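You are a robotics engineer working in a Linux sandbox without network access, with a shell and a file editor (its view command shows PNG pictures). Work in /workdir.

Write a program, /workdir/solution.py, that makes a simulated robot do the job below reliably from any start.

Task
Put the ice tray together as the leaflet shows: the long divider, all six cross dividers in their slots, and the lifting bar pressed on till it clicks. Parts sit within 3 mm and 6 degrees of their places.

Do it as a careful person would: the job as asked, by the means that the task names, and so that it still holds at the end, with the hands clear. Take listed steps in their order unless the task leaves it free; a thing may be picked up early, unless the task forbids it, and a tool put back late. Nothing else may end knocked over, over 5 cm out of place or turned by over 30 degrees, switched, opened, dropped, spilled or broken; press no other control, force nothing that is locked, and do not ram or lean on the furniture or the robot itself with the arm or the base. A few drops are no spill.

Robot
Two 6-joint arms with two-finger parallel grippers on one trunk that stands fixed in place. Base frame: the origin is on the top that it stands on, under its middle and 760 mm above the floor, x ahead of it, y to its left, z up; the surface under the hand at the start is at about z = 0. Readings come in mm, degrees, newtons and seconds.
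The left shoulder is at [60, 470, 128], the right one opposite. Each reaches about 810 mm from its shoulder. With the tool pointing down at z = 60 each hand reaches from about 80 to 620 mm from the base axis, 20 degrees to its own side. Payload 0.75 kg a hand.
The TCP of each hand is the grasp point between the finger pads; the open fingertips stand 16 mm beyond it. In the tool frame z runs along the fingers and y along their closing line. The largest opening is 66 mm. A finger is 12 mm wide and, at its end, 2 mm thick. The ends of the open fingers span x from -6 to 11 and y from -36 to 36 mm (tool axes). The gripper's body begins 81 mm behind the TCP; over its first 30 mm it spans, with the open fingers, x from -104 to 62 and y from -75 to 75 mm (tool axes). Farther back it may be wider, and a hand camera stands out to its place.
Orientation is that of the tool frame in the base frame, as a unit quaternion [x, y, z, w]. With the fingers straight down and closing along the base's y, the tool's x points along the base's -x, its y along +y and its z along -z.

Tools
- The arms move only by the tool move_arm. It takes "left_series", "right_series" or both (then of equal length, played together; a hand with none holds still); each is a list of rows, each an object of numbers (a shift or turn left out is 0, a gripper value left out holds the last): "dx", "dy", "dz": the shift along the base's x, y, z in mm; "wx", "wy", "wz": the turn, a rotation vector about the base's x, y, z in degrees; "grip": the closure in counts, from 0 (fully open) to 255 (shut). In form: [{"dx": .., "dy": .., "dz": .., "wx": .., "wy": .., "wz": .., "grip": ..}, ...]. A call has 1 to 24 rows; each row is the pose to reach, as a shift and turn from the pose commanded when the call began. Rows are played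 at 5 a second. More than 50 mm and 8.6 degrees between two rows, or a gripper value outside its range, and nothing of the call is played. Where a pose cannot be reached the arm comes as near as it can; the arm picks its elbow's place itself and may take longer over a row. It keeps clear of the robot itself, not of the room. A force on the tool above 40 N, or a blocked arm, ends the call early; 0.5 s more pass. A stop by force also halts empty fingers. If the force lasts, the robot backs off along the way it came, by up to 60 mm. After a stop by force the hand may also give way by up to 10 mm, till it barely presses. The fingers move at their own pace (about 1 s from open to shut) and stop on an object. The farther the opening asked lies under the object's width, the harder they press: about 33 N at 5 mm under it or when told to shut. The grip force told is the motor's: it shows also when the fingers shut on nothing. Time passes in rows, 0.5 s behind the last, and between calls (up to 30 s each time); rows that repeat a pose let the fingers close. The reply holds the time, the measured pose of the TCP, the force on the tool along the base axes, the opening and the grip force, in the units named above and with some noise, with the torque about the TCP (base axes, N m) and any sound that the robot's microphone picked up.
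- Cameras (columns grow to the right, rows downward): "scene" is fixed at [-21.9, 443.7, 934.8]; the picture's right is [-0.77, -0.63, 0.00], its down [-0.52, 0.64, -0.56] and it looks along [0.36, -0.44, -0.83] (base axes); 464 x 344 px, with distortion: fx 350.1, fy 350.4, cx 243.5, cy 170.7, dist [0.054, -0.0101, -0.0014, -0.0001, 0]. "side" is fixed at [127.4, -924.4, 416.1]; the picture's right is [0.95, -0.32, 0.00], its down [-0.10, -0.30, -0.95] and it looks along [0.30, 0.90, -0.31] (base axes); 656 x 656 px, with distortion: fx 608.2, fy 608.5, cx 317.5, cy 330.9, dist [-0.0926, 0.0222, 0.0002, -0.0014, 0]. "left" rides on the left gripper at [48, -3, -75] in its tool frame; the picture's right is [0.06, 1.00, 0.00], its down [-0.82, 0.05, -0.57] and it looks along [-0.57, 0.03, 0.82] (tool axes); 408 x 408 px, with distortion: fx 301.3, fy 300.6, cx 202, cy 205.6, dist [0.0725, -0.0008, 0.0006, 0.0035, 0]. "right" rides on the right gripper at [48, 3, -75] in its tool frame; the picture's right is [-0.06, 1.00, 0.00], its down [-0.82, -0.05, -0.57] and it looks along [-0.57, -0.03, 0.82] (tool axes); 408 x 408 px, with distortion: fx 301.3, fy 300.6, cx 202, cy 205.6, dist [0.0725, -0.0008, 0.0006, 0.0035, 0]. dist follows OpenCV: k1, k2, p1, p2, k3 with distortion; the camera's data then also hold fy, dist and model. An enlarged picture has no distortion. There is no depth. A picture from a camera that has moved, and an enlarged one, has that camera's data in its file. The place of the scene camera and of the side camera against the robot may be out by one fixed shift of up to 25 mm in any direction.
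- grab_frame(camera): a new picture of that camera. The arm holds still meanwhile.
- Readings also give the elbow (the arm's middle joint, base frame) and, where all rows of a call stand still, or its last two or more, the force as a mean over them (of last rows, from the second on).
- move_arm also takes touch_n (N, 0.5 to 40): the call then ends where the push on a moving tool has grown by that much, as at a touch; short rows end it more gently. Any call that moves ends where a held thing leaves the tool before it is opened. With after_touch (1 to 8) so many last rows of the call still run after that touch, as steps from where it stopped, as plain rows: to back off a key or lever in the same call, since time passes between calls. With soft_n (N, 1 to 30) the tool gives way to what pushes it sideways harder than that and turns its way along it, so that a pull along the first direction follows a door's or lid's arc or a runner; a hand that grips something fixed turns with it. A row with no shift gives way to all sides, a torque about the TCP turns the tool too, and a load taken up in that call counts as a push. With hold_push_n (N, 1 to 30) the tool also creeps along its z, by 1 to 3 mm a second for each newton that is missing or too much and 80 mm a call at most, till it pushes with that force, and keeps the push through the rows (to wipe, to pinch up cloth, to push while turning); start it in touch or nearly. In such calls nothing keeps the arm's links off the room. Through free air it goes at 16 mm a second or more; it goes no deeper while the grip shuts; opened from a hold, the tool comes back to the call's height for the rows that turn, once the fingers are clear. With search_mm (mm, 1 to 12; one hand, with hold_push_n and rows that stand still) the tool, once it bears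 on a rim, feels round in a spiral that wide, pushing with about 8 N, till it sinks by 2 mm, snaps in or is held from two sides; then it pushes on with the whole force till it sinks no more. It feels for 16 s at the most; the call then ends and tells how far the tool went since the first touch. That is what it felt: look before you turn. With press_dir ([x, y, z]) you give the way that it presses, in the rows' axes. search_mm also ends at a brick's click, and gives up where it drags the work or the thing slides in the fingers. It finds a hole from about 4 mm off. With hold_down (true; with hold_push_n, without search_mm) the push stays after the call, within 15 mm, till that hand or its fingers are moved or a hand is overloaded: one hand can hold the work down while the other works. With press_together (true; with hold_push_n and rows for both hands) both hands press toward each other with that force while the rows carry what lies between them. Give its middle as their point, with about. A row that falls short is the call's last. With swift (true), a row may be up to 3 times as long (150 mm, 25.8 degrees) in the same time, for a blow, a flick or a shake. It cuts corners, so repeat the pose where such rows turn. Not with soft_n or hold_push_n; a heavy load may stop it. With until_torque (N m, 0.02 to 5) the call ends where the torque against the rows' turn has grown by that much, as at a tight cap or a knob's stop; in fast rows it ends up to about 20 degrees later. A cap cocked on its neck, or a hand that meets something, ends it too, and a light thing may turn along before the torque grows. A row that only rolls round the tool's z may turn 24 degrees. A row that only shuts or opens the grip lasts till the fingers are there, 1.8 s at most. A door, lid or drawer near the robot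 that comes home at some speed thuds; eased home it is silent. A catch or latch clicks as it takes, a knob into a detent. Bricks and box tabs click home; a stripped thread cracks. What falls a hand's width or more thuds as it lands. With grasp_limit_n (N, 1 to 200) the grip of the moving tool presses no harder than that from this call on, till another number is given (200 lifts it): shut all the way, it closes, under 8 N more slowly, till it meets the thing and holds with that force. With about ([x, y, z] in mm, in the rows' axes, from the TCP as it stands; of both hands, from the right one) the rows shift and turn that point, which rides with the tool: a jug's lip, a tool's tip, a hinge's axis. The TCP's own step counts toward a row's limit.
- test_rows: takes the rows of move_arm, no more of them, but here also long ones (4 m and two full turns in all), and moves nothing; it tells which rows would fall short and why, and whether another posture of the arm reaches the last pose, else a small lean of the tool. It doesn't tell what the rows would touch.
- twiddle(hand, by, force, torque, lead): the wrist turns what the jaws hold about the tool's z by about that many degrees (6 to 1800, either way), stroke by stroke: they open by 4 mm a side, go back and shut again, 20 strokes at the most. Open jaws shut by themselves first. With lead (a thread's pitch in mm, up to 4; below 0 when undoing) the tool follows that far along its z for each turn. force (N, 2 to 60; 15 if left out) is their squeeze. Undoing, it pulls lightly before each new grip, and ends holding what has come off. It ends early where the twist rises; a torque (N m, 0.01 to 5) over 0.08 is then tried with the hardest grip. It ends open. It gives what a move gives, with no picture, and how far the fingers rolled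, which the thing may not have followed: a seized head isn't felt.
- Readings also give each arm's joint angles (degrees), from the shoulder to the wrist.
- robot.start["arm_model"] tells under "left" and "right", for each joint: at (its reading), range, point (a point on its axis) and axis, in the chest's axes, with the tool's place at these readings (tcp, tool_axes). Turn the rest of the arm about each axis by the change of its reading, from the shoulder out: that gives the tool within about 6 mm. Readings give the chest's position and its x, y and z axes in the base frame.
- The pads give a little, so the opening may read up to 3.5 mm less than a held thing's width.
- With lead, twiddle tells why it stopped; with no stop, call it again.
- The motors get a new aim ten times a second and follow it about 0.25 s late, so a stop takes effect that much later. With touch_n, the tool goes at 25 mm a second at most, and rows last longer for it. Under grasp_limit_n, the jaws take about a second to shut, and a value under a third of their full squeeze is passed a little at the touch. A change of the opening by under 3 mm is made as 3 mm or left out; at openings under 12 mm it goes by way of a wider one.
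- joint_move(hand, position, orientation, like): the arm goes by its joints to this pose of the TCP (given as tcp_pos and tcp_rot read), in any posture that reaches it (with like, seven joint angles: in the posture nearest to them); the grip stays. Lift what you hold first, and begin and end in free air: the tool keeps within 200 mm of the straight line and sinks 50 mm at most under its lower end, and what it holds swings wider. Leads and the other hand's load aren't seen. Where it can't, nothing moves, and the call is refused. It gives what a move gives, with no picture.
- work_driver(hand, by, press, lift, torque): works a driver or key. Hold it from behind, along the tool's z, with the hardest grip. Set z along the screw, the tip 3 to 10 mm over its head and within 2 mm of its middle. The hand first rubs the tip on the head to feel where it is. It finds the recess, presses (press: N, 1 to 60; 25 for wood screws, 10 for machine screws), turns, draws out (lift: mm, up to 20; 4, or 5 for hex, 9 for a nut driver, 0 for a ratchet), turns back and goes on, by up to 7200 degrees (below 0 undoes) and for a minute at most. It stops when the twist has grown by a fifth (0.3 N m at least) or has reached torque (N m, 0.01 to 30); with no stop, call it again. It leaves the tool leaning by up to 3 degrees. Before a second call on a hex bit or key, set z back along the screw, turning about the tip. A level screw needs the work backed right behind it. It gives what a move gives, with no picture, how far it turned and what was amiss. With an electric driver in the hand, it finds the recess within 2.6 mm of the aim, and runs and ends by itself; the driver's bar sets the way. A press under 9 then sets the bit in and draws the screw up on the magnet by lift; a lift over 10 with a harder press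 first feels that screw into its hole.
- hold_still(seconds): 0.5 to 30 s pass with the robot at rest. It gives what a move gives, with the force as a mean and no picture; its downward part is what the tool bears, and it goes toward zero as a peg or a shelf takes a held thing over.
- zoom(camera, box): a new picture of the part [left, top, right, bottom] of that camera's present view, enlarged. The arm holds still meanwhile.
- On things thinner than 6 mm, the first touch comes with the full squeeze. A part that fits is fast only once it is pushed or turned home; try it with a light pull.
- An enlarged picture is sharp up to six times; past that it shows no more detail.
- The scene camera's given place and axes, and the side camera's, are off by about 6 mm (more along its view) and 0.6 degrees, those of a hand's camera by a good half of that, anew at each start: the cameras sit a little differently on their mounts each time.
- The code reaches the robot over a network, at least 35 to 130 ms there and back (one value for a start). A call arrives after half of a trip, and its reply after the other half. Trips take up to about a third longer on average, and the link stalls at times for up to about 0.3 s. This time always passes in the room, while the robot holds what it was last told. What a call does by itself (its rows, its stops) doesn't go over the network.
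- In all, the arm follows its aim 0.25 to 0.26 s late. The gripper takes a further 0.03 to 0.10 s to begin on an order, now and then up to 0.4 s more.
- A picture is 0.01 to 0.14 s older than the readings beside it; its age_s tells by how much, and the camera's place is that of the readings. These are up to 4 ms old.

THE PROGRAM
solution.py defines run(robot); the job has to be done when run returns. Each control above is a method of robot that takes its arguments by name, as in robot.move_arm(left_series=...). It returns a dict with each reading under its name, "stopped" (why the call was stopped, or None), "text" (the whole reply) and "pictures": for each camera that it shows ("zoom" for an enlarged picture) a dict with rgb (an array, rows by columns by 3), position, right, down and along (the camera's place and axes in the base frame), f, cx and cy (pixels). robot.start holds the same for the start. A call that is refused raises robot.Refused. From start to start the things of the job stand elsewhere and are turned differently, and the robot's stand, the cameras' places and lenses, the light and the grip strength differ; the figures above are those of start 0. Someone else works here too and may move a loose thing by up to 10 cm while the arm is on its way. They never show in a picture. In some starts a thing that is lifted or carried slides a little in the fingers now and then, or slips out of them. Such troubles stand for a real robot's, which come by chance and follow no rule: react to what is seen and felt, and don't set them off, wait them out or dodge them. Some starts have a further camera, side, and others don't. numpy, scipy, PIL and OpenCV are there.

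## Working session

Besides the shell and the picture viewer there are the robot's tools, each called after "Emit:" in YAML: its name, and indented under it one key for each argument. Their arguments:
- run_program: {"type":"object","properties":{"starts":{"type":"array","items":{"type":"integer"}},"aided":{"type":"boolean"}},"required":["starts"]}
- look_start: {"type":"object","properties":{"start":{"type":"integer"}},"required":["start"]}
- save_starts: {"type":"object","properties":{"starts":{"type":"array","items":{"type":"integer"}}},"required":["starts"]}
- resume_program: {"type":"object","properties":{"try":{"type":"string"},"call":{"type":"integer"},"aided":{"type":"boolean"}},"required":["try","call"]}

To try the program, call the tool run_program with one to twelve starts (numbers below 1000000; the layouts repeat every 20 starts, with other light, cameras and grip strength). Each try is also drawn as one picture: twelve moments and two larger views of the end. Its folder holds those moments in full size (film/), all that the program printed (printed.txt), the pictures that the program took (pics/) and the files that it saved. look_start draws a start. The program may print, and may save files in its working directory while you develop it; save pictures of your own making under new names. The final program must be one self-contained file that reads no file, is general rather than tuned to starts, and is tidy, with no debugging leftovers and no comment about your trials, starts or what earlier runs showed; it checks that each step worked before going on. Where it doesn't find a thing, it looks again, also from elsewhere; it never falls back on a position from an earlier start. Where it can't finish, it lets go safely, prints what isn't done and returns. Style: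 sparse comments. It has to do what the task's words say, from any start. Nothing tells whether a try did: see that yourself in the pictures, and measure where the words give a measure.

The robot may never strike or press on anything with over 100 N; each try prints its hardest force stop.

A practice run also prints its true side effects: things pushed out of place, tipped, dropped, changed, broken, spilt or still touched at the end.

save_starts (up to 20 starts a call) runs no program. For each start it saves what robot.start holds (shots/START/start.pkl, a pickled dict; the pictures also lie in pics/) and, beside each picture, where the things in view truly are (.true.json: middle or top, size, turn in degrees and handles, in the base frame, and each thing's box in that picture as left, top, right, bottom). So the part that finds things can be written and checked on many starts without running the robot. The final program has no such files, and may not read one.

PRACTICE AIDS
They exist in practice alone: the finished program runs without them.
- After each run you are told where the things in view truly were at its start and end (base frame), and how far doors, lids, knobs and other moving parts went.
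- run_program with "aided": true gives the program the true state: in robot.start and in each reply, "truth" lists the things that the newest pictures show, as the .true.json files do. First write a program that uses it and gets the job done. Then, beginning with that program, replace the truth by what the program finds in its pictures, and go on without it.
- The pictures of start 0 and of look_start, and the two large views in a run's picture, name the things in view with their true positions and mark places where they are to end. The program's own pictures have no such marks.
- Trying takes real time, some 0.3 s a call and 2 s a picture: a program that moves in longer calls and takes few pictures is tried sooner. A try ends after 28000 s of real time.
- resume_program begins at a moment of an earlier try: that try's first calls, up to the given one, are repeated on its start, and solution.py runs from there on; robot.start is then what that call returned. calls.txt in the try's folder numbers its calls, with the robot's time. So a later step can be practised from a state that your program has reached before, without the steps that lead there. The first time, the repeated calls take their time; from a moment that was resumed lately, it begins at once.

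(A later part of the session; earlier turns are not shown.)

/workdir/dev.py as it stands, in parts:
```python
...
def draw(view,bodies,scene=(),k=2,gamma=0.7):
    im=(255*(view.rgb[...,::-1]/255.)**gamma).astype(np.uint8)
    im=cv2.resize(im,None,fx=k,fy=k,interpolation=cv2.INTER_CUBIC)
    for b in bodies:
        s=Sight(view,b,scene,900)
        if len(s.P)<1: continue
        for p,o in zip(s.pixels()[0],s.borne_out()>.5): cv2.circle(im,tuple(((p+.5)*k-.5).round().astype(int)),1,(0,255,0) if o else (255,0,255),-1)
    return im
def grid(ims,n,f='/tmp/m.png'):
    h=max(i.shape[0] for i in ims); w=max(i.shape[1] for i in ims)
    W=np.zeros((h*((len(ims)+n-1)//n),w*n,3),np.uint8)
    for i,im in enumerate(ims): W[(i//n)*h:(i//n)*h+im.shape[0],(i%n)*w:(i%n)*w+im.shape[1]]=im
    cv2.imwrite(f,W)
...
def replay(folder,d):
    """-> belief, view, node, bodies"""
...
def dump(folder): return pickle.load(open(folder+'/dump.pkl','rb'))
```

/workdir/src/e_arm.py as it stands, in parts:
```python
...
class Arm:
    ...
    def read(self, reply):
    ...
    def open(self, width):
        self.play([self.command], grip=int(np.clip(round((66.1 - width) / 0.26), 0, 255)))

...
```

```bash
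cd /workdir/runs; ls 020_start41; f=$(find 020_start41 -name log.txt); awk '/> locate/{p=1} p' $f | cut -c1-190 | head -150
```

```text
calls.txt
dump.pkl
film
film.png
log.txt
pics
printed.txt
solution.py
[312 447.0] > locate lifting bar
[315 455.5] m220 R board    q=0.93 d=[-0.1 -2.2  0.5 -0.1 -0.  -0.6] s=[3.3 3.  2.1 0.4 0.4 0.5] t=0.3
[317 460.8] m221 R board    q=0.94 d=[ 0.8 -1.6  1.5  0.1  0.2 -0. ] s=[2.4 3.1 2.1 0.5 0.3 0.4] t=0.3
[320 468.1] m222 R board    q=0.92 d=[-1.1  0.7 -0.3 -0.1  0.3  0.2] s=[3.8 2.8 2.4 0.4 0.6 0.5] t=0.3
[320 468.1] m223 F lifting  q=0.49 d=[-3.2  7.9 -4.  21.5  7.1 -4.9] s=[ 6.  7.  7. 10.  8.  3.] t=1.2
[320 468.1] m224 F lifting  q=0.84 d=[-0.9 -5.6 -4.7  2.2 -0.1 -0.2] s=[ 6.  7.  7. 10.  8.  3.] t=0.4
[320 468.1] m225 F lifting  q=0.55 d=[ 0.6  4.3 -6.1 -2.8 -0.4  0.4] s=[ 6.  7.  7. 10.  8.  3.] t=0.7
[320 468.1] m226 F lifting  q=0.82 d=[ -0.8 -19.8   4.2 -35.7  -0.1  -0.1] s=[ 6.  7.  7. 10.  8.  3.] t=0.4
[320 468.1] m227 F lifting  q=0.44 d=[ 1.2  0.7 -1.9 -8.3 -1.8  2.4] s=[ 6.  7.  7. 10.  8.  3.] t=0.8
[320 468.1] inspect [np.float64(0.49), np.float64(0.84), np.float64(0.55), np.float64(0.82), np.float64(0.44)] (array([ 215.1, -357.6,    6.4]), array([ 9.5, -0. ,  3.1]))
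[320 468.1] > pick lifting bar
[320 468.1] grasp ('right', 4, array([103.2,  13. ,   5. ]), 3.2, array([ 67.,  -5., 142., -29.,  38.,  -2.])) ('right', 1, array([37.2, 13. , 18. ]), 3.4, array([ 56., -15., 152., -27.,  35
[325 482.1] m228 R board    q=0.97 d=[ 0.3  0.6  1.2 -0.  -0.2  0. ] s=[2.8 1.8 1.9 0.3 0.5 0.5] t=0.2
[325 482.1] m229 R lifting  q=0.60 d=[-1.1  2.5 -0.3  1.5 -0.3  0.6] s=[2.3 2.1 2.3 3.  1.5 1. ] t=0.2
[325 482.1] m230 R lifting  Wq=0.56 d=[-1.4  3.3 -0.4  1.4 -0.4  0.9] s=[2.3 2.1 2.3 3.  1.5 1. ] t=0.2
[327 485.3] m231 R board    q=0.99 d=[ 0.8 -0.8  0.3  0.2 -0.  -0.1] s=[1.2 0.9 0.8 0.1 0.2 0.3] t=0.2
[327 485.3] m232 R lifting  q=0.30 d=[ 0.8 -0.1 -0.2  0.7  0.1 -0.4] s=[1.1 1.8 0.5 0.7 0.3 1. ] t=0.1
[327 485.3] m233 R lifting  Wq=0.57 d=[ 1.   0.3 -0.3  2.1  0.1 -0.7] s=[1.1 1.8 0.5 0.7 0.3 1. ] t=0.1
[327 485.3] TROUBLE the lifting bar is not where it was
[327 485.3] > recover lifting bar 
[327 485.3] > withdraw
[332 493.2] m234 L tray     q=0.89 d=[ 0.4  0.1  0.2 -0.1 -0.   0.1] s=[0.7 0.7 0.3 0.1 0.1 0.2] t=1.0
[332 493.2] > locate lifting bar
[335 498.6] m235 R board    q=0.88 d=[-1.5  1.1 -0.6  0.1  0.2  0.1] s=[4.4 3.7 3.1 0.4 0.5 0.6] t=0.3
[337 503.8] m236 R board    q=0.91 d=[-0.2 -0.9 -0.2 -0.2 -0.  -0. ] s=[2.5 3.3 2.2 0.5 0.3 0.4] t=0.3
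[340 511.2] m237 R board    q=0.91 d=[-0.6  0.3  0.2 -0.1 -0.  -0. ] s=[3.8 2.8 2.4 0.4 0.5 0.5] t=0.2
[340 511.2] m238 F lifting  q=0.56 d=[-3.   4.2 -3.4 16.4  6.6 -4. ] s=[ 6.  7.  7. 10.  8.  3.] t=1.0
[340 511.2] m239 F lifting  q=0.88 d=[-0.3 -6.7 -2.7  2.1 -0.2 -0.1] s=[ 6.  7.  7. 10.  8.  3.] t=0.3
[340 511.2] m240 F lifting  q=0.53 d=[-0.8  4.4 -8.5 -1.7 -0.3 -0.5] s=[ 6.  7.  7. 10.  8.  3.] t=0.5
[340 511.2] m241 F lifting  q=0.84 d=[ -0.4 -19.5   6.7 -36.5  -0.2   0.1] s=[ 6.  7.  7. 10.  8.  3.] t=0.3
[340 511.2] m242 F lifting  q=0.46 d=[-1.6  2.2 -4.4 -9.1  1.  -0.9] s=[ 6.  7.  7. 10.  8.  3.] t=0.5
[340 511.2] inspect [np.float64(0.56), np.float64(0.88), np.float64(0.53), np.float64(0.84), np.float64(0.46)] (array([ 215.2, -356.9,    6. ]), array([ 9.5, -0. ,  3.1]))
[340 511.2] > pick lifting bar
[340 511.2] grasp ('right', 4, array([103.2,  13. ,   5. ]), 3.2, array([ 67.,  -5., 142., -29.,  38.,  -2.])) ('right', 1, array([37.2, 13. , 18. ]), 3.2, array([ 56., -15., 152., -27.,  35
[343 521.0] m243 R board    q=0.97 d=[ 0.3 -0.5  0.4 -0.2 -0.  -0.2] s=[2.8 1.7 1.8 0.3 0.5 0.4] t=0.2
[343 521.0] m244 R lifting  q=0.60 d=[-1.1  2.6 -0.1  1.  -0.2  0.7] s=[2.3 2.1 2.3 3.  1.5 1. ] t=0.1
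[343 521.0] m245 R lifting  Wq=0.56 d=[-1.3  3.  -0.1  0.9 -0.2  0.8] s=[2.3 2.1 2.3 3.  1.5 1. ] t=0.1
[348 527.0] m246 R board    q=0.99 d=[0.3 0.  0.3 0.2 0.  0.2] s=[1.2 0.9 0.8 0.1 0.2 0.3] t=0.2
[348 527.0] m247 R lifting  q=0.29 d=[ 0.7 -0.7 -0.   0.8  0.1 -0.2] s=[1.1 1.8 0.5 0.7 0.3 1. ] t=0.2
[348 527.0] m248 R lifting  Wq=0.56 d=[ 0.9 -0.6 -0.1  2.3  0.1 -0.4] s=[1.1 1.8 0.5 0.7 0.3 1. ] t=0.2
[348 527.0] TROUBLE the lifting bar is not where it was
[348 527.0] > recover lifting bar 
[348 527.0] > withdraw
[353 534.9] m249 L tray     q=0.89 d=[-0.1 -0.   0.1 -0.  -0.   0. ] s=[0.6 0.6 0.3 0.1 0.1 0.2] t=1.1
[353 534.9] > locate lifting bar
[356 540.4] m250 R board    q=0.88 d=[-0.5  1.4 -1.2  0.1  0.  -0. ] s=[4.4 3.7 3.1 0.4 0.5 0.6] t=0.3
[358 545.6] m251 R board    q=0.91 d=[-0.2 -0.2 -0.1 -0.1  0.   0. ] s=[2.5 3.3 2.2 0.5 0.3 0.4] t=0.2
[361 552.9] m252 R board    q=0.90 d=[-0.   0.2  0.2  0.   0.1  0.1] s=[3.8 2.8 2.4 0.4 0.5 0.5] t=0.3
[361 552.9] m253 F lifting  q=0.57 d=[ -1.7  -4.7 -13.5   7.5   1.3  -0.9] s=[ 6.  7.  7. 10.  8.  3.] t=1.2
[361 552.9] m254 F lifting  q=0.89 d=[-0.3 -6.9 -2.5  2.1 -0.2 -0.2] s=[ 6.  7.  7. 10.  8.  3.] t=0.3
[361 552.9] m255 F lifting  q=0.55 d=[-0.8  5.2 -8.5  0.4 -0.1 -0.5] s=[ 6.  7.  7. 10.  8.  3.] t=0.7
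[361 552.9] m256 F lifting  q=0.86 d=[ -0.3 -19.5   6.8 -36.4  -0.2  -0.1] s=[ 6.  7.  7. 10.  8.  3.] t=0.4
[361 552.9] m257 F lifting  q=0.44 d=[ -0.8   1.3  -4.5 -10.2   0.8  -0.4] s=[ 6.  7.  7. 10.  8.  3.] t=0.7
[361 552.9] inspect [np.float64(0.57), np.float64(0.89), np.float64(0.55), np.float64(0.86), np.float64(0.44)] (array([ 215.4, -356.4,    5.9]), array([ 9.5, -0. ,  3.1]))
[361 552.9] > pick lifting bar
[361 552.9] grasp ('right', 4, array([103.2,  13. ,   5. ]), 2.8, array([ 67.,  -5., 143., -29.,  38.,  -2.])) ('right', 1, array([37.2, 13. , 18. ]), 2.9, array([ 56., -15., 152., -28.,  35
[364 563.7] m258 R board    q=0.97 d=[-0.7 -0.3  0.4 -0.1 -0.  -0.1] s=[2.8 1.7 1.8 0.3 0.5 0.4] t=0.2
[364 563.7] m259 R lifting  q=0.59 d=[-1.4  3.1 -0.2  0.9 -0.3  0.8] s=[2.4 2.1 2.3 3.  1.6 1. ] t=0.2
[364 563.7] m260 R lifting  Wq=0.56 d=[-1.6  3.3 -0.1  1.  -0.3  1.1] s=[2.4 2.1 2.3 3.  1.6 1. ] t=0.2
[368 568.9] m261 R board    q=0.98 d=[ 0.  -0.2  0.4  0.3 -0.2 -0.1] s=[1.2 0.9 0.8 0.1 0.2 0.3] t=0.2
[368 568.9] m262 R lifting  q=0.29 d=[ 0.9 -0.1  0.1  0.8  0.1 -0.5] s=[1.1 1.8 0.5 0.7 0.3 1. ] t=0.1
[368 568.9] m263 R lifting  Wq=0.56 d=[ 1.1  0.8 -0.   2.3  0.1 -1.2] s=[1.1 1.8 0.5 0.7 0.3 1. ] t=0.1
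[368 568.9] TROUBLE the lifting bar is not where it was
[368 568.9] > recover lifting bar 
[368 568.9] > withdraw
[373 576.7] m264 L tray     q=0.89 d=[ 0.   0.1  0.  -0.1 -0.   0. ] s=[0.5 0.6 0.2 0.1 0.1 0.2] t=1.1
[373 576.7] > locate lifting bar
[376 582.2] m265 R board    q=0.89 d=[-0.2  1.4 -0.9  0.1  0.1 -0. ] s=[4.4 3.7 3.1 0.4 0.5 0.6] t=0.2
[378 587.4] m266 R board    q=0.89 d=[-0.   0.5  0.5 -0.1  0.2 -0. ] s=[2.5 3.3 2.2 0.5 0.3 0.4] t=0.3
[381 594.6] m267 R board    q=0.88 d=[0.4 0.2 0.3 0.2 0.5 0.4] s=[3.8 2.8 2.4 0.4 0.5 0.5] t=0.3
[381 594.6] m268 F lifting  q=0.60 d=[ -0.8  -4.1 -13.8   9.2   0.2  -1. ] s=[ 6.  7.  7. 10.  8.  3.] t=1.0
[381 594.6] m269 F lifting  q=0.85 d=[-0.3 -7.  -2.5  2.4 -0.2 -0.2] s=[ 6.  7.  7. 10.  8.  3.] t=0.3
[381 594.6] m270 F lifting  q=0.54 d=[-0.7  5.1 -8.6  0.6 -0.1 -0.1] s=[ 6.  7.  7. 10.  8.  3.] t=0.5
[381 594.6] m271 F lifting  q=0.82 d=[ -0.5 -19.6   7.  -36.6  -0.2  -0. ] s=[ 6.  7.  7. 10.  8.  3.] t=0.3
[381 594.6] m272 F lifting  q=0.44 d=[  0.5   1.7  -0.6 -14.1  -0.3   0.8] s=[ 6.  7.  7. 10.  8.  3.] t=0.5
[381 594.6] inspect [np.float64(0.6), np.float64(0.85), np.float64(0.54), np.float64(0.82), np.float64(0.44)] (array([ 215.4, -356.1,    5.8]), array([ 9.5, -0. ,  3. ]))
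[381 594.6] > pick lifting bar
[381 594.6] grasp ('right', 4, array([103.2,  13. ,   5. ]), 2.9, array([ 67.,  -5., 143., -28.,  38.,  -3.])) ('right', 1, array([37.2, 13. , 18. ]), 3.0, array([ 55., -15., 152., -27.,  35
[384 604.9] m273 R board    q=0.97 d=[-0.9  0.2  0.8 -0.1 -0.1  0. ] s=[2.7 1.7 1.8 0.3 0.5 0.4] t=0.2
[384 604.9] m274 R lifting  q=0.60 d=[-1.2  2.5  0.3  1.1 -0.   0.7] s=[2.4 2.1 2.3 3.  1.6 1. ] t=0.2
[384 604.9] m275 R lifting  Wq=0.56 d=[-1.7  3.4  0.2  0.8 -0.   1.1] s=[2.4 2.1 2.3 3.  1.6 1. ] t=0.2
[386 608.0] m276 R board    q=0.99 d=[-0.5 -0.4 -0.3  0.2 -0.2 -0.2] s=[1.2 0.9 0.8 0.1 0.2 0.3] t=0.2
[386 608.0] m277 R lifting  q=0.29 d=[ 1.  -0.3  0.   0.7  0.  -0.4] s=[1.1 1.8 0.5 0.7 0.3 1. ] t=0.2
[386 608.0] m278 R lifting  Wq=0.56 d=[ 1.2  0.2 -0.2  2.  -0.1 -0.8] s=[1.1 1.8 0.5 0.7 0.3 1. ] t=0.1
[386 608.0] TROUBLE the lifting bar is not where it was
[386 608.0] > recover lifting bar 
[386 608.0] > withdraw
[391 615.7] m279 L tray     q=0.89 d=[-0. -0. -0. -0. -0.  0.] s=[0.5 0.6 0.2 0.1 0.1 0.2] t=1.1
[391 615.7] > locate lifting bar
[394 621.2] m280 R board    q=0.86 d=[ 1.4  0.6 -1.2  0.  -0.2 -0.1] s=[4.4 3.7 3.1 0.4 0.5 0.6] t=0.6
[396 626.8] m281 R board    q=0.91 d=[ 0.1 -0.   0.4 -0.2  0.  -0. ] s=[2.5 3.3 2.2 0.5 0.3 0.4] t=0.3
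[399 634.3] m282 R board    q=0.91 d=[ 0.2 -0.3 -0.6  0.1  0.4  0.2] s=[3.8 2.8 2.4 0.4 0.5 0.5] t=0.3
[399 634.3] m283 F lifting  q=0.58 d=[-2.1  2.3 -2.3 12.4  4.4 -3.5] s=[ 6.  7.  7. 10.  8.  3.] t=1.2
[399 634.3] m284 F lifting  q=0.86 d=[-0.5 -7.  -2.3  2.6  0.  -0.4] s=[ 6.  7.  7. 10.  8.  3.] t=0.3
[399 634.3] m285 F lifting  q=0.51 d=[-1.3  4.6 -8.9 -0.8  0.   0.2] s=[ 6.  7.  7. 10.  8.  3.] t=0.6
[399 634.3] m286 F lifting  q=0.83 d=[ -0.9 -19.5   7.1 -36.2  -0.   -0.1] s=[ 6.  7.  7. 10.  8.  3.] t=0.3
[399 634.3] m287 F lifting  q=0.44 d=[  1.1  -0.   -0.9 -16.6  -0.4   1.9] s=[ 6.  7.  7. 10.  8.  3.] t=0.5
[399 634.3] inspect [np.float64(0.58), np.float64(0.86), np.float64(0.51), np.float64(0.83), np.float64(0.44)] (array([ 215.6, -355.8,    5.9]), array([9.5, 0. , 3. ]))
[399 634.3] > pick lifting bar
[399 634.3] grasp ('right', 1, array([37.2, 13. , 18. ]), 2.9, array([ 55., -15., 152., -27.,  35., -16.])) ('right', 4, array([103.2,  13. ,   5. ]), 2.4, array([ 67.,  -5., 143., -28.,  38
[402 644.5] m288 R board    q=0.96 d=[-1.2  0.2  1.2 -0.1 -0.3 -0.4] s=[2.6 1.8 2.2 0.3 0.4 0.4] t=0.2
[402 644.5] m289 R lifting  q=0.98 d=[ 1.6  0.7  0.1  1.7  0.1 -1.3] s=[2.4 2.1 2.3 3.  1.6 1. ] t=0.2
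[405 648.6] m290 R board    q=0.97 d=[-0.7 -0.4  0.2 -0.  -0.3 -0. ] s=[1.3 0.9 1.  0.2 0.2 0.3] t=0.2
[405 648.6] m291 R lifting  q=0.94 d=[-0.7 -0.1  0.1 -0.4  0.1  0.8] s=[0.5 1.7 0.5 0.7 0.2 0.4] t=0.2
[407 650.1] m292 R board    q=0.97 d=[ 0.3 -0.3  0.4  0.1  0.   0.1] s=[0.7 0.6 0.4 0.1 0.1 0.2] t=0.2
[407 650.1] m293 R lifting  q=0.96 d=[-0.1  0.1 -0.2 -1.1 -0.1  0.3] s=[0.3 1.2 0.3 0.4 0.1 0.2] t=0.2
[410 653.9] at grasp [ 0.6 -1.2 -0.7 -0.  -0.2 -0.2]
[412 655.9] gap 35.0 36 32.5
[415 658.9] m294 R lifting  q=0.89 d=[-0.2 -0.9 -0.4 -1.3 -0.4  0.5] s=[2.2 2.3 0.4 3.4 0.4 1.9] t=0.2
[415 658.9] in hand [ 0.4 -0.2 -0.2 -1.3 -0.3  0.2]
[415 658.9] > hand_over lifting bar
[417 663.3] m295 R lifting  q=0.86 d=[-0.2  0.1  0.1  0.4  0.1 -0.2] s=[1.6 1.9 0.3 0.5 0.2 1.6] t=0.3
[417 663.3] in hand [ 0.2 -0.3 -0.1 -1.1 -0.3 -0. ]
[420 668.7] m296 L lifting  q=0.88 d=[ 1.1  5.7  0.5  2.9  0.3 -0.3] s=[4.8 4.  3.8 0.6 0.7 0.6] t=0.2
[422 671.5] m297 L lifting  q=0.78 d=[ 0.7  0.5  2.1  0.5 -0.   0.1] s=[1.  1.  2.1 0.2 0.3 0.2] t=0.3
[424 672.9] m298 L lifting  q=0.82 d=[-0.3 -0.7  1.2 -0.6 -0.1  0. ] s=[0.7 0.4 1.5 0.1 0.2 0.1] t=0.4
[428 678.0] at grasp [-0.9 -0.2  0.1 -0.4  0.2 -0. ]
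[430 680.1] gap 11.2 12.0 32.7
[435 689.2] m299 L lifting  q=0.82 d=[-0.8  0.3  1.3 -0.2  0.2  0. ] s=[2.2 0.4 3.1 0.4 1.9 0.4] t=0.4
[435 689.2] in hand [ 0.1  0.2  1.7 -0.2 -0.2  0. ]
[435 689.2] > insert lifting bar
[440 695.6] m300 R tray     q=0.86 d=[-4.   1.1 -5.5 -0.2  0.9 -0.1] s=[3.8 3.5 4.5 0.4 0.5 0.5] t=1.1
[440 695.6] m301 R lifting  q=0.92 d=[-5.5 -1.5  5.8  0.1  0.1 -0.5] s=[3.7 2.  4.5 0.6 1.7 0.5] t=0.2
[440 695.6] m302 L tray     q=0.82 d=[ 0.6  1.3 -2.7  0.   0.1 -0.2] s=[1.9 1.6 2.1 0.3 0.3 0.3] t=0.6
[440 695.6] m303 L lifting  q=0.77 d=[-1.   0.2  0.3  0.9  0.7  0.1] s=[1.8 0.2 2.7 0.2 1.6 0.2] t=0.3
[440 695.6] error [-3.7  1.5 49.1  1.   0.6  0. ]
[447 703.3] m304 R tray     q=0.87 d=[ 0.9 -0.3 -0.5 -0.3  0.1  0.1] s=[0.8 0.8 0.5 0.1 0.1 0.3] t=0.8
[447 703.3] m305 R lifting  q=0.92 d=[-1.3 -1.9 -1.9 -0.8 -0.7 -0.1] s=[1.9 0.7 3.  0.3 1.6 0.2] t=0.2
[447 703.3] m306 L tray     q=0.76 d=[-0.6  1.  -0.8  0.3 -0.1 -0.3] s=[0.9 0.8 0.8 0.2 0.1 0.3] t=1.0
[447 703.3] m307 L lifting  q=0.64 d=[-1.   0.1  1.   0.9  0.8 -0.1] s=[1.7 0.2 2.7 0.2 1.6 0.2] t=0.3
[447 703.3] error [-0.1 -0.8 24.7 -0.1  0.1  0.2]
[450 710.4] m308 R tray     q=0.87 d=[ 0.9  0.2 -0.9 -0.3  0.   0.3] s=[0.7 0.7 0.4 0.1 0.1 0.2] t=0.9
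[450 710.4] m309 R lifting  q=0.88 d=[-0.8 -1.4 -2.2 -1.1 -0.8  0.1] s=[1.8 0.5 3.  0.2 1.6 0.2] t=0.2
[450 710.4] m310 L tray     q=0.78 d=[-0.4  0.6 -0.2 -0.1  0.  -0.1] s=[0.7 0.7 0.5 0.1 0.1 0.2] t=1.1
[450 710.4] m311 L lifting  q=0.65 d=[-0.7 -0.2  1.5 -1.2  0.9  0.1] s=[1.7 0.2 2.7 0.2 1.6 0.2] t=0.3
[450 710.4] error [-0.9  1.1 13.  -1.   0.2  0.1]
[453 717.6] m312 R tray     q=0.88 d=[ 1.  -0.  -0.9 -0.2  0.1  0.2] s=[0.7 0.7 0.3 0.1 0.1 0.2] t=0.8
[453 717.6] m313 R lifting  q=0.85 d=[ 0.6 -0.5 -1.2 -0.4 -0.8 -0.1] s=[1.8 0.5 3.  0.2 1.6 0.2] t=0.3
[453 717.6] m314 L tray     q=0.74 d=[-0.4  0.4 -0.5 -0.  -0.  -0.1] s=[0.8 0.7 0.6 0.1 0.1 0.2] t=1.1
[453 717.6] m315 L lifting  q=0.69 d=[-1.4 -0.1  1.4 -0.3  0.7  0.1] s=[1.7 0.2 2.7 0.2 1.6 0.2] t=0.3
[453 717.6] error [-1.2  0.4  2.  -0.   0.3  0. ]
[456 721.3] m316 R tray     q=0.87 d=[ 0.7  0.2 -0.8 -0.1  0.1  0.1] s=[0.7 0.6 0.3 0.1 0.1 0.2] t=0.8
[456 721.3] m317 R lifting  q=0.89 d=[ 0.8 -0.1 -0.9  0.1 -0.  -0.1] s=[1.8 0.4 2.9 0.2 1.6 0.2] t=0.3
[456 721.3] m318 L tray     q=0.75 d=[-0.2  0.5 -0.3 -0.1 -0.  -0. ] s=[0.7 0.6 0.4 0.1 0.1 0.2] t=1.2
[456 721.3] m319 L lifting  q=0.68 d=[-1.3 -0.2  1.  -0.4 -0.6  0.2] s=[1.7 0.2 2.7 0.2 1.6 0.2] t=0.3
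[456 721.3] error [-0.8  0.3  0.8 -0.2 -0.3  0. ]
[456 721.3] > press left
[457 725.2] press 10 [ 0.1 -0.8 12.9] 0.2 
[458 726.2] press 15 [ 0.7  1.6 16.9] 0.2 
[459 727.2] FORCE left [-1.   2.6 19.8] [250.1 -26.5  66.6]
```

```bash
cd /workdir/runs; f=$(find 020_start40 -name log.txt); grep -v " m[0-9][0-9][0-9] " $f | cut -c1-170 | tail -45; grep " tray " $f | awk '{print}' | cut -c1-110 | awk -F'd=\\[' '{split($2,a," "); if (a[1]>1.5||a[1]<-1.5||a[2]>1.5||a[2]<-1.5) print}'
```

```text
[328 432.7] error [ 0.7  0.2 19.5 -0.2 -0.6 -0.2]
[331 436.4] error [ 0.7  0.  -0.2  0.1 -0.1  0.4]
[331 436.4] > release cross divider 6
[336 443.2] seated (True, array([ 0.6,  0.4, -0.1,  0.3, -0.3,  0.3]))
[336 443.2] > review
[340 449.8] seated (True, array([ 0. ,  0.1, -0.2, -0. ,  0.3,  0.1])) (True, array([-0.1, -0.1, -0.3, -0.1,  0.3, -0.1])) (True, array([-0.1, -0.1, -0.2,  0. ,  0.3, -0.
[340 449.8] > locate lifting bar
[348 473.8] inspect [np.float64(0.7), np.float64(0.43), np.float64(0.46), np.float64(0.46), np.float64(0.36)] (array([ 274.1, -291.6,   15.7]), array([-0.1,  0. , 10. ]))
[348 473.8] > pick lifting bar
[348 473.8] grasp ('right', 0, array([ 3.2,  0. , 35. ]), 16.1, array([ 38.,  -3., 130.,   4.,  54., -45.])) ('right', 0, array([-3.2,  0. , 35. ]), 16.1, array([ 37.,  -
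[359 493.9] at grasp [ 2.1  0.9 -1.7  0.   0.2 -0.5]
[361 496.0] gap 10.8 12.0 33.4
[364 498.9] in hand [ 1.2 -0.3  0.5 -0.6  0.  -0.2]
[364 498.9] > insert lifting bar
[368 504.0] error [-1.2 -0.  39.1 -0.   0.2 -0.1]
[375 511.6] error [-2.5  1.5 24.7  0.3  0.2  0.1]
[382 519.9] error [-2.2 -0.7 25.6  0.1  0.2 -0. ]
[389 527.8] error [-1.2 -0.5 25.2 -0.2  0.2  0.1]
[392 535.6] error [-2.6 -1.4 10.8 -0.3  0.2  0.3]
[395 543.8] error [-2.  -1.5  2.9 -0.  -0.1  0.3]
[398 548.4] error [-1.4 -1.4  2.  -0.9 -0.7  0.3]
[398 548.4] > press right
[399 552.9] press 10 [ 1.1 -0.3 13.3] 0.3 
[400 553.9] FORCE right [ 1.2 -2.8 17.9] [243.1  23.2  71.1]
[400 553.9] press 15 [ 1.2 -2.8 17.9] 0.4 
[401 555.0] FORCE right [ 0.3 -3.5 20.3] [243.2  23.4  70.9]
[401 555.0] press 20 [ 0.3 -3.5 20.3] 0.5 
[402 555.9] FORCE right [-0.9 -4.  22.8] [243.2  24.3  70.7]
[402 555.9] press 25 [-0.9 -4.  22.8] 0.7 
[403 556.9] FORCE right [ 0.2 -5.1 25. ] [243.8  25.1  69.5]
[403 556.9] SOUND heard: snap
[403 556.9] press 30 [ 0.2 -5.1 25. ] 1.9 snap
[404 558.1] > release lifting bar
[409 561.9] seated (True, array([-0. ,  0.5,  0. ,  0.5,  0. ,  0. ]))
[409 561.9] > review
[413 569.4] seated (True, array([-0.2, -0.7, -0. , -0.8,  0.3,  0. ])) (True, array([-0.2,  0.1, -0.3,  0. ,  0.1,  0. ])) (True, array([-0.5,  0.1, -0.2,  0.1,  0.1, -0.
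[413 569.4] > slide_tray 
[428 598.1] gap 2.5 3 33.1
[434 607.8] > withdraw
[437 614.5] tray [296.4  17.6  -0.1] 95.1
[437 614.5] rack [307.2 308.9   0.4] 91.1
[437 614.5] board [ 305.3 -292.7   -0. ] -91.5
[437 614.5] left offsets [-0.9  0.2 -0.1  1.5  1.   0.1]
[437 614.5] right offsets [ 2.1  0.5  0.1 -4.7 -1.8 -2.7]
[437 614.5] cpu 139.570921699
[ 13  15.7] m006 R tray     q=0.94 d=[ 1.1  4.   5.6 -0.7 -0.5 -0.8] s=[ 9.9 11.2  4.6  0.4  0.8  3.5] t=0.4
[ 15  19.3] m007 L tray     q=0.90 d=[-3.2 -2.1  1.8 -1.7 -0.9 -1.7] s=[7.4 9.6 3.8 0.9 0.9 1.9] t=0.4
[ 22  30.7] m009 R tray     q=0.89 d=[ 4.3 -4.6  6.5  1.7 -0.7 -0.6] s=[3.2 3.  3.1 0.4 0.5 0.5] t=0.4
[ 39  51.3] m013 L tray     q=0.82 d=[-5.2  1.   0.3  1.   0.4 -0.2] s=[4.1 3.2 4.2 0.4 0.5 0.6] t=0.8
[ 76  97.4] m033 L tray     q=0.85 d=[ 0.3 -1.8 -0.1  0.4 -0.8  0.2] s=[0.7 0.6 0.3 0.1 0.1 0.2] t=0.8
[158 208.3] m083 L tray     q=0.85 d=[ 1.5 -1.7 -1.  -0.4 -0.3 -0.3] s=[0.8 1.7 1.8 0.3 0.2 0.3] t=0.6
[194 254.9] m110 L tray     q=0.82 d=[ 3.  -2.5 -3.2 -0.3 -0.9 -0.3] s=[0.8 1.6 1.7 0.3 0.2 0.3] t=0.5
[249 327.9] m143 R tray     q=0.90 d=[ 1.4 -2.1 -1.4  0.   0.2 -0.2] s=[0.6 0.6 0.1 0.  0.  0.2] t=0.8
[368 504.0] m240 L tray     q=0.86 d=[-1.6 -2.7 -1.7 -0.4 -0.1  0.1] s=[0.7 0.7 0.3 0.1 0.1 0.2] t=1.1
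[409 561.9] m268 L tray     q=0.90 d=[-0.7  2.2 -1.8 -0.3 -0.2 -0. ] s=[0.6 0.6 0.2 0.  0.  0.2] t=1.3
[421 587.6] m291 R tray     q=0.87 d=[ 1.6 -1.2  1.1 -0.5 -0.2  0.2] s=[2.6 2.1 2.8 0.4 0.3 0.4] t=1.1
[434 607.8] m295 L tray     q=0.89 d=[-3.6  7.9 -0.5  0.6  0.8 -0.6] s=[3.4 3.5 3.5 0.3 0.4 0.6] t=1.4
```

```bash
cd /workdir; cat dev.py; sed -n 415,437p runs/020_start40/calls.txt | cut -c1-200
```

```text
import json,glob,time,pickle
def log(*a): pass
for _f in sorted(glob.glob('/workdir/src/[a-y]_*.py')): exec(compile(open(_f).read(),_f,'exec'))
np.set_printoptions(precision=1,suppress=True,linewidth=200)
class Fake:
    def __init__(s,n): s.start=pickle.load(open(f'/workdir/shots/{n}/start.pkl','rb'))
def things(n):
    out={}
    for f in glob.glob(f'/workdir/shots/{n}/pics/*.true.json'):
        for t in json.load(open(f))['things']:
            out.setdefault(t['name'],{})[tuple(t['centre'])]=t
    return {k:list(v.values()) for k,v in out.items()}
def loadpic(f):
    p=json.load(open(f[:-4]+'.json')); p['rgb']=cv2.imread(f)[...,::-1].copy(); return p
def draw(view,bodies,scene=(),k=2,gamma=0.7):
    im=(255*(view.rgb[...,::-1]/255.)**gamma).astype(np.uint8)
    im=cv2.resize(im,None,fx=k,fy=k,interpolation=cv2.INTER_CUBIC)
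    for b in bodies:
        s=Sight(view,b,scene,900)
        if len(s.P)<1: continue
        for p,o in zip(s.pixels()[0],s.borne_out()>.5): cv2.circle(im,tuple(((p+.5)*k-.5).round().astype(int)),1,(0,255,0) if o else (255,0,255),-1)
    return im
def grid(ims,n,f='/tmp/m.png'):
    h=max(i.shape[0] for i in ims); w=max(i.shape[1] for i in ims)
    W=np.zeros((h*((len(ims)+n-1)//n),w*n,3),np.uint8)
    for i,im in enumerate(ims): W[(i//n)*h:(i//n)*h+im.shape[0],(i%n)*w:(i%n)*w+im.shape[1]]=im
    cv2.imwrite(f,W)
_shapes={}
def shape_of(kind):
    if kind not in _shapes: _shapes[kind]=globals()[kind[0]+'_shape'](*kind[1])
    return _shapes[kind]
def replay(folder,d):
    """-> belief, view, node, bodies"""
    view=View(loadpic(sorted(glob.glob(folder+'/pics/*_zoom.png'),key=lambda f:int(f.split('/')[-1].split('_')[0]))[d['call']]),Node(d['camera']))
    node=Node(d['node'],name=d['name']); b=Belief(); bodies=[]
    for kind,T,rides,own in d['scene']:
        n=Node(inv(d['node'])@T,node,shape_of(kind)) if rides else Node(T,None,shape_of(kind))
        b.scene.append(n)
        if own: bodies.append(n)
    k=b.block(node); b.covariance[k,k]=d['spread']
    return b,view,node,bodies
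def zoomview(folder,call,T):
    return View(loadpic(sorted(glob.glob(folder+'/pics/*_zoom.png'),key=lambda f:int(f.split('/')[-1].split('_')[0]))[call]),Node(T))
def dump(folder): return pickle.load(open(folder+'/dump.pkl','rb'))
415 580.5 s move_arm
416 582.6 s move_arm
417 584.6 s move_arm
418 586.6 s move_arm
419 587.6 s move_arm
420 587.7 s zoom
421 588.9 s zoom
422 591.5 s move_arm
423 591.5 s zoom
424 592.9 s zoom
425 594.9 s move_arm
426 596.1 s move_arm
427 597.1 s move_arm
428 598.1 s move_arm
429 601.0 s move_arm
430 602.4 s move_arm
431 604.8 s move_arm
432 604.9 s zoom
433 607.8 s move_arm
434 607.9 s zoom
435 610.3 s move_arm
436 613.3 s move_arm
437 614.5 s move_arm
```

```bash
cd /workdir; cat > t6.py <<'E'
import sys
exec(open('dev.py').read())
folder='runs/'+sys.argv[1]; D={d['n']:d for d in dump(folder)}
ims=[]
for n in map(int,sys.argv[3:]):
    d=D[n]; b,view,node,bodies=replay(folder,d)
    node.T=d['found']
    im=draw(view,bodies,b.scene+[x for x in bodies if x not in b.scene],k=1.25)
    cv2.putText(im,f"m{n} {d['name']} {d['q']:.2f}",(5,20),0,0.6,(0,255,255),2); ims.append(im)
grid(ims,int(sys.argv[2]))
E
python3 t6.py 020_start41 3 229 232 233 289 293 307
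```

```text
(no output)
```

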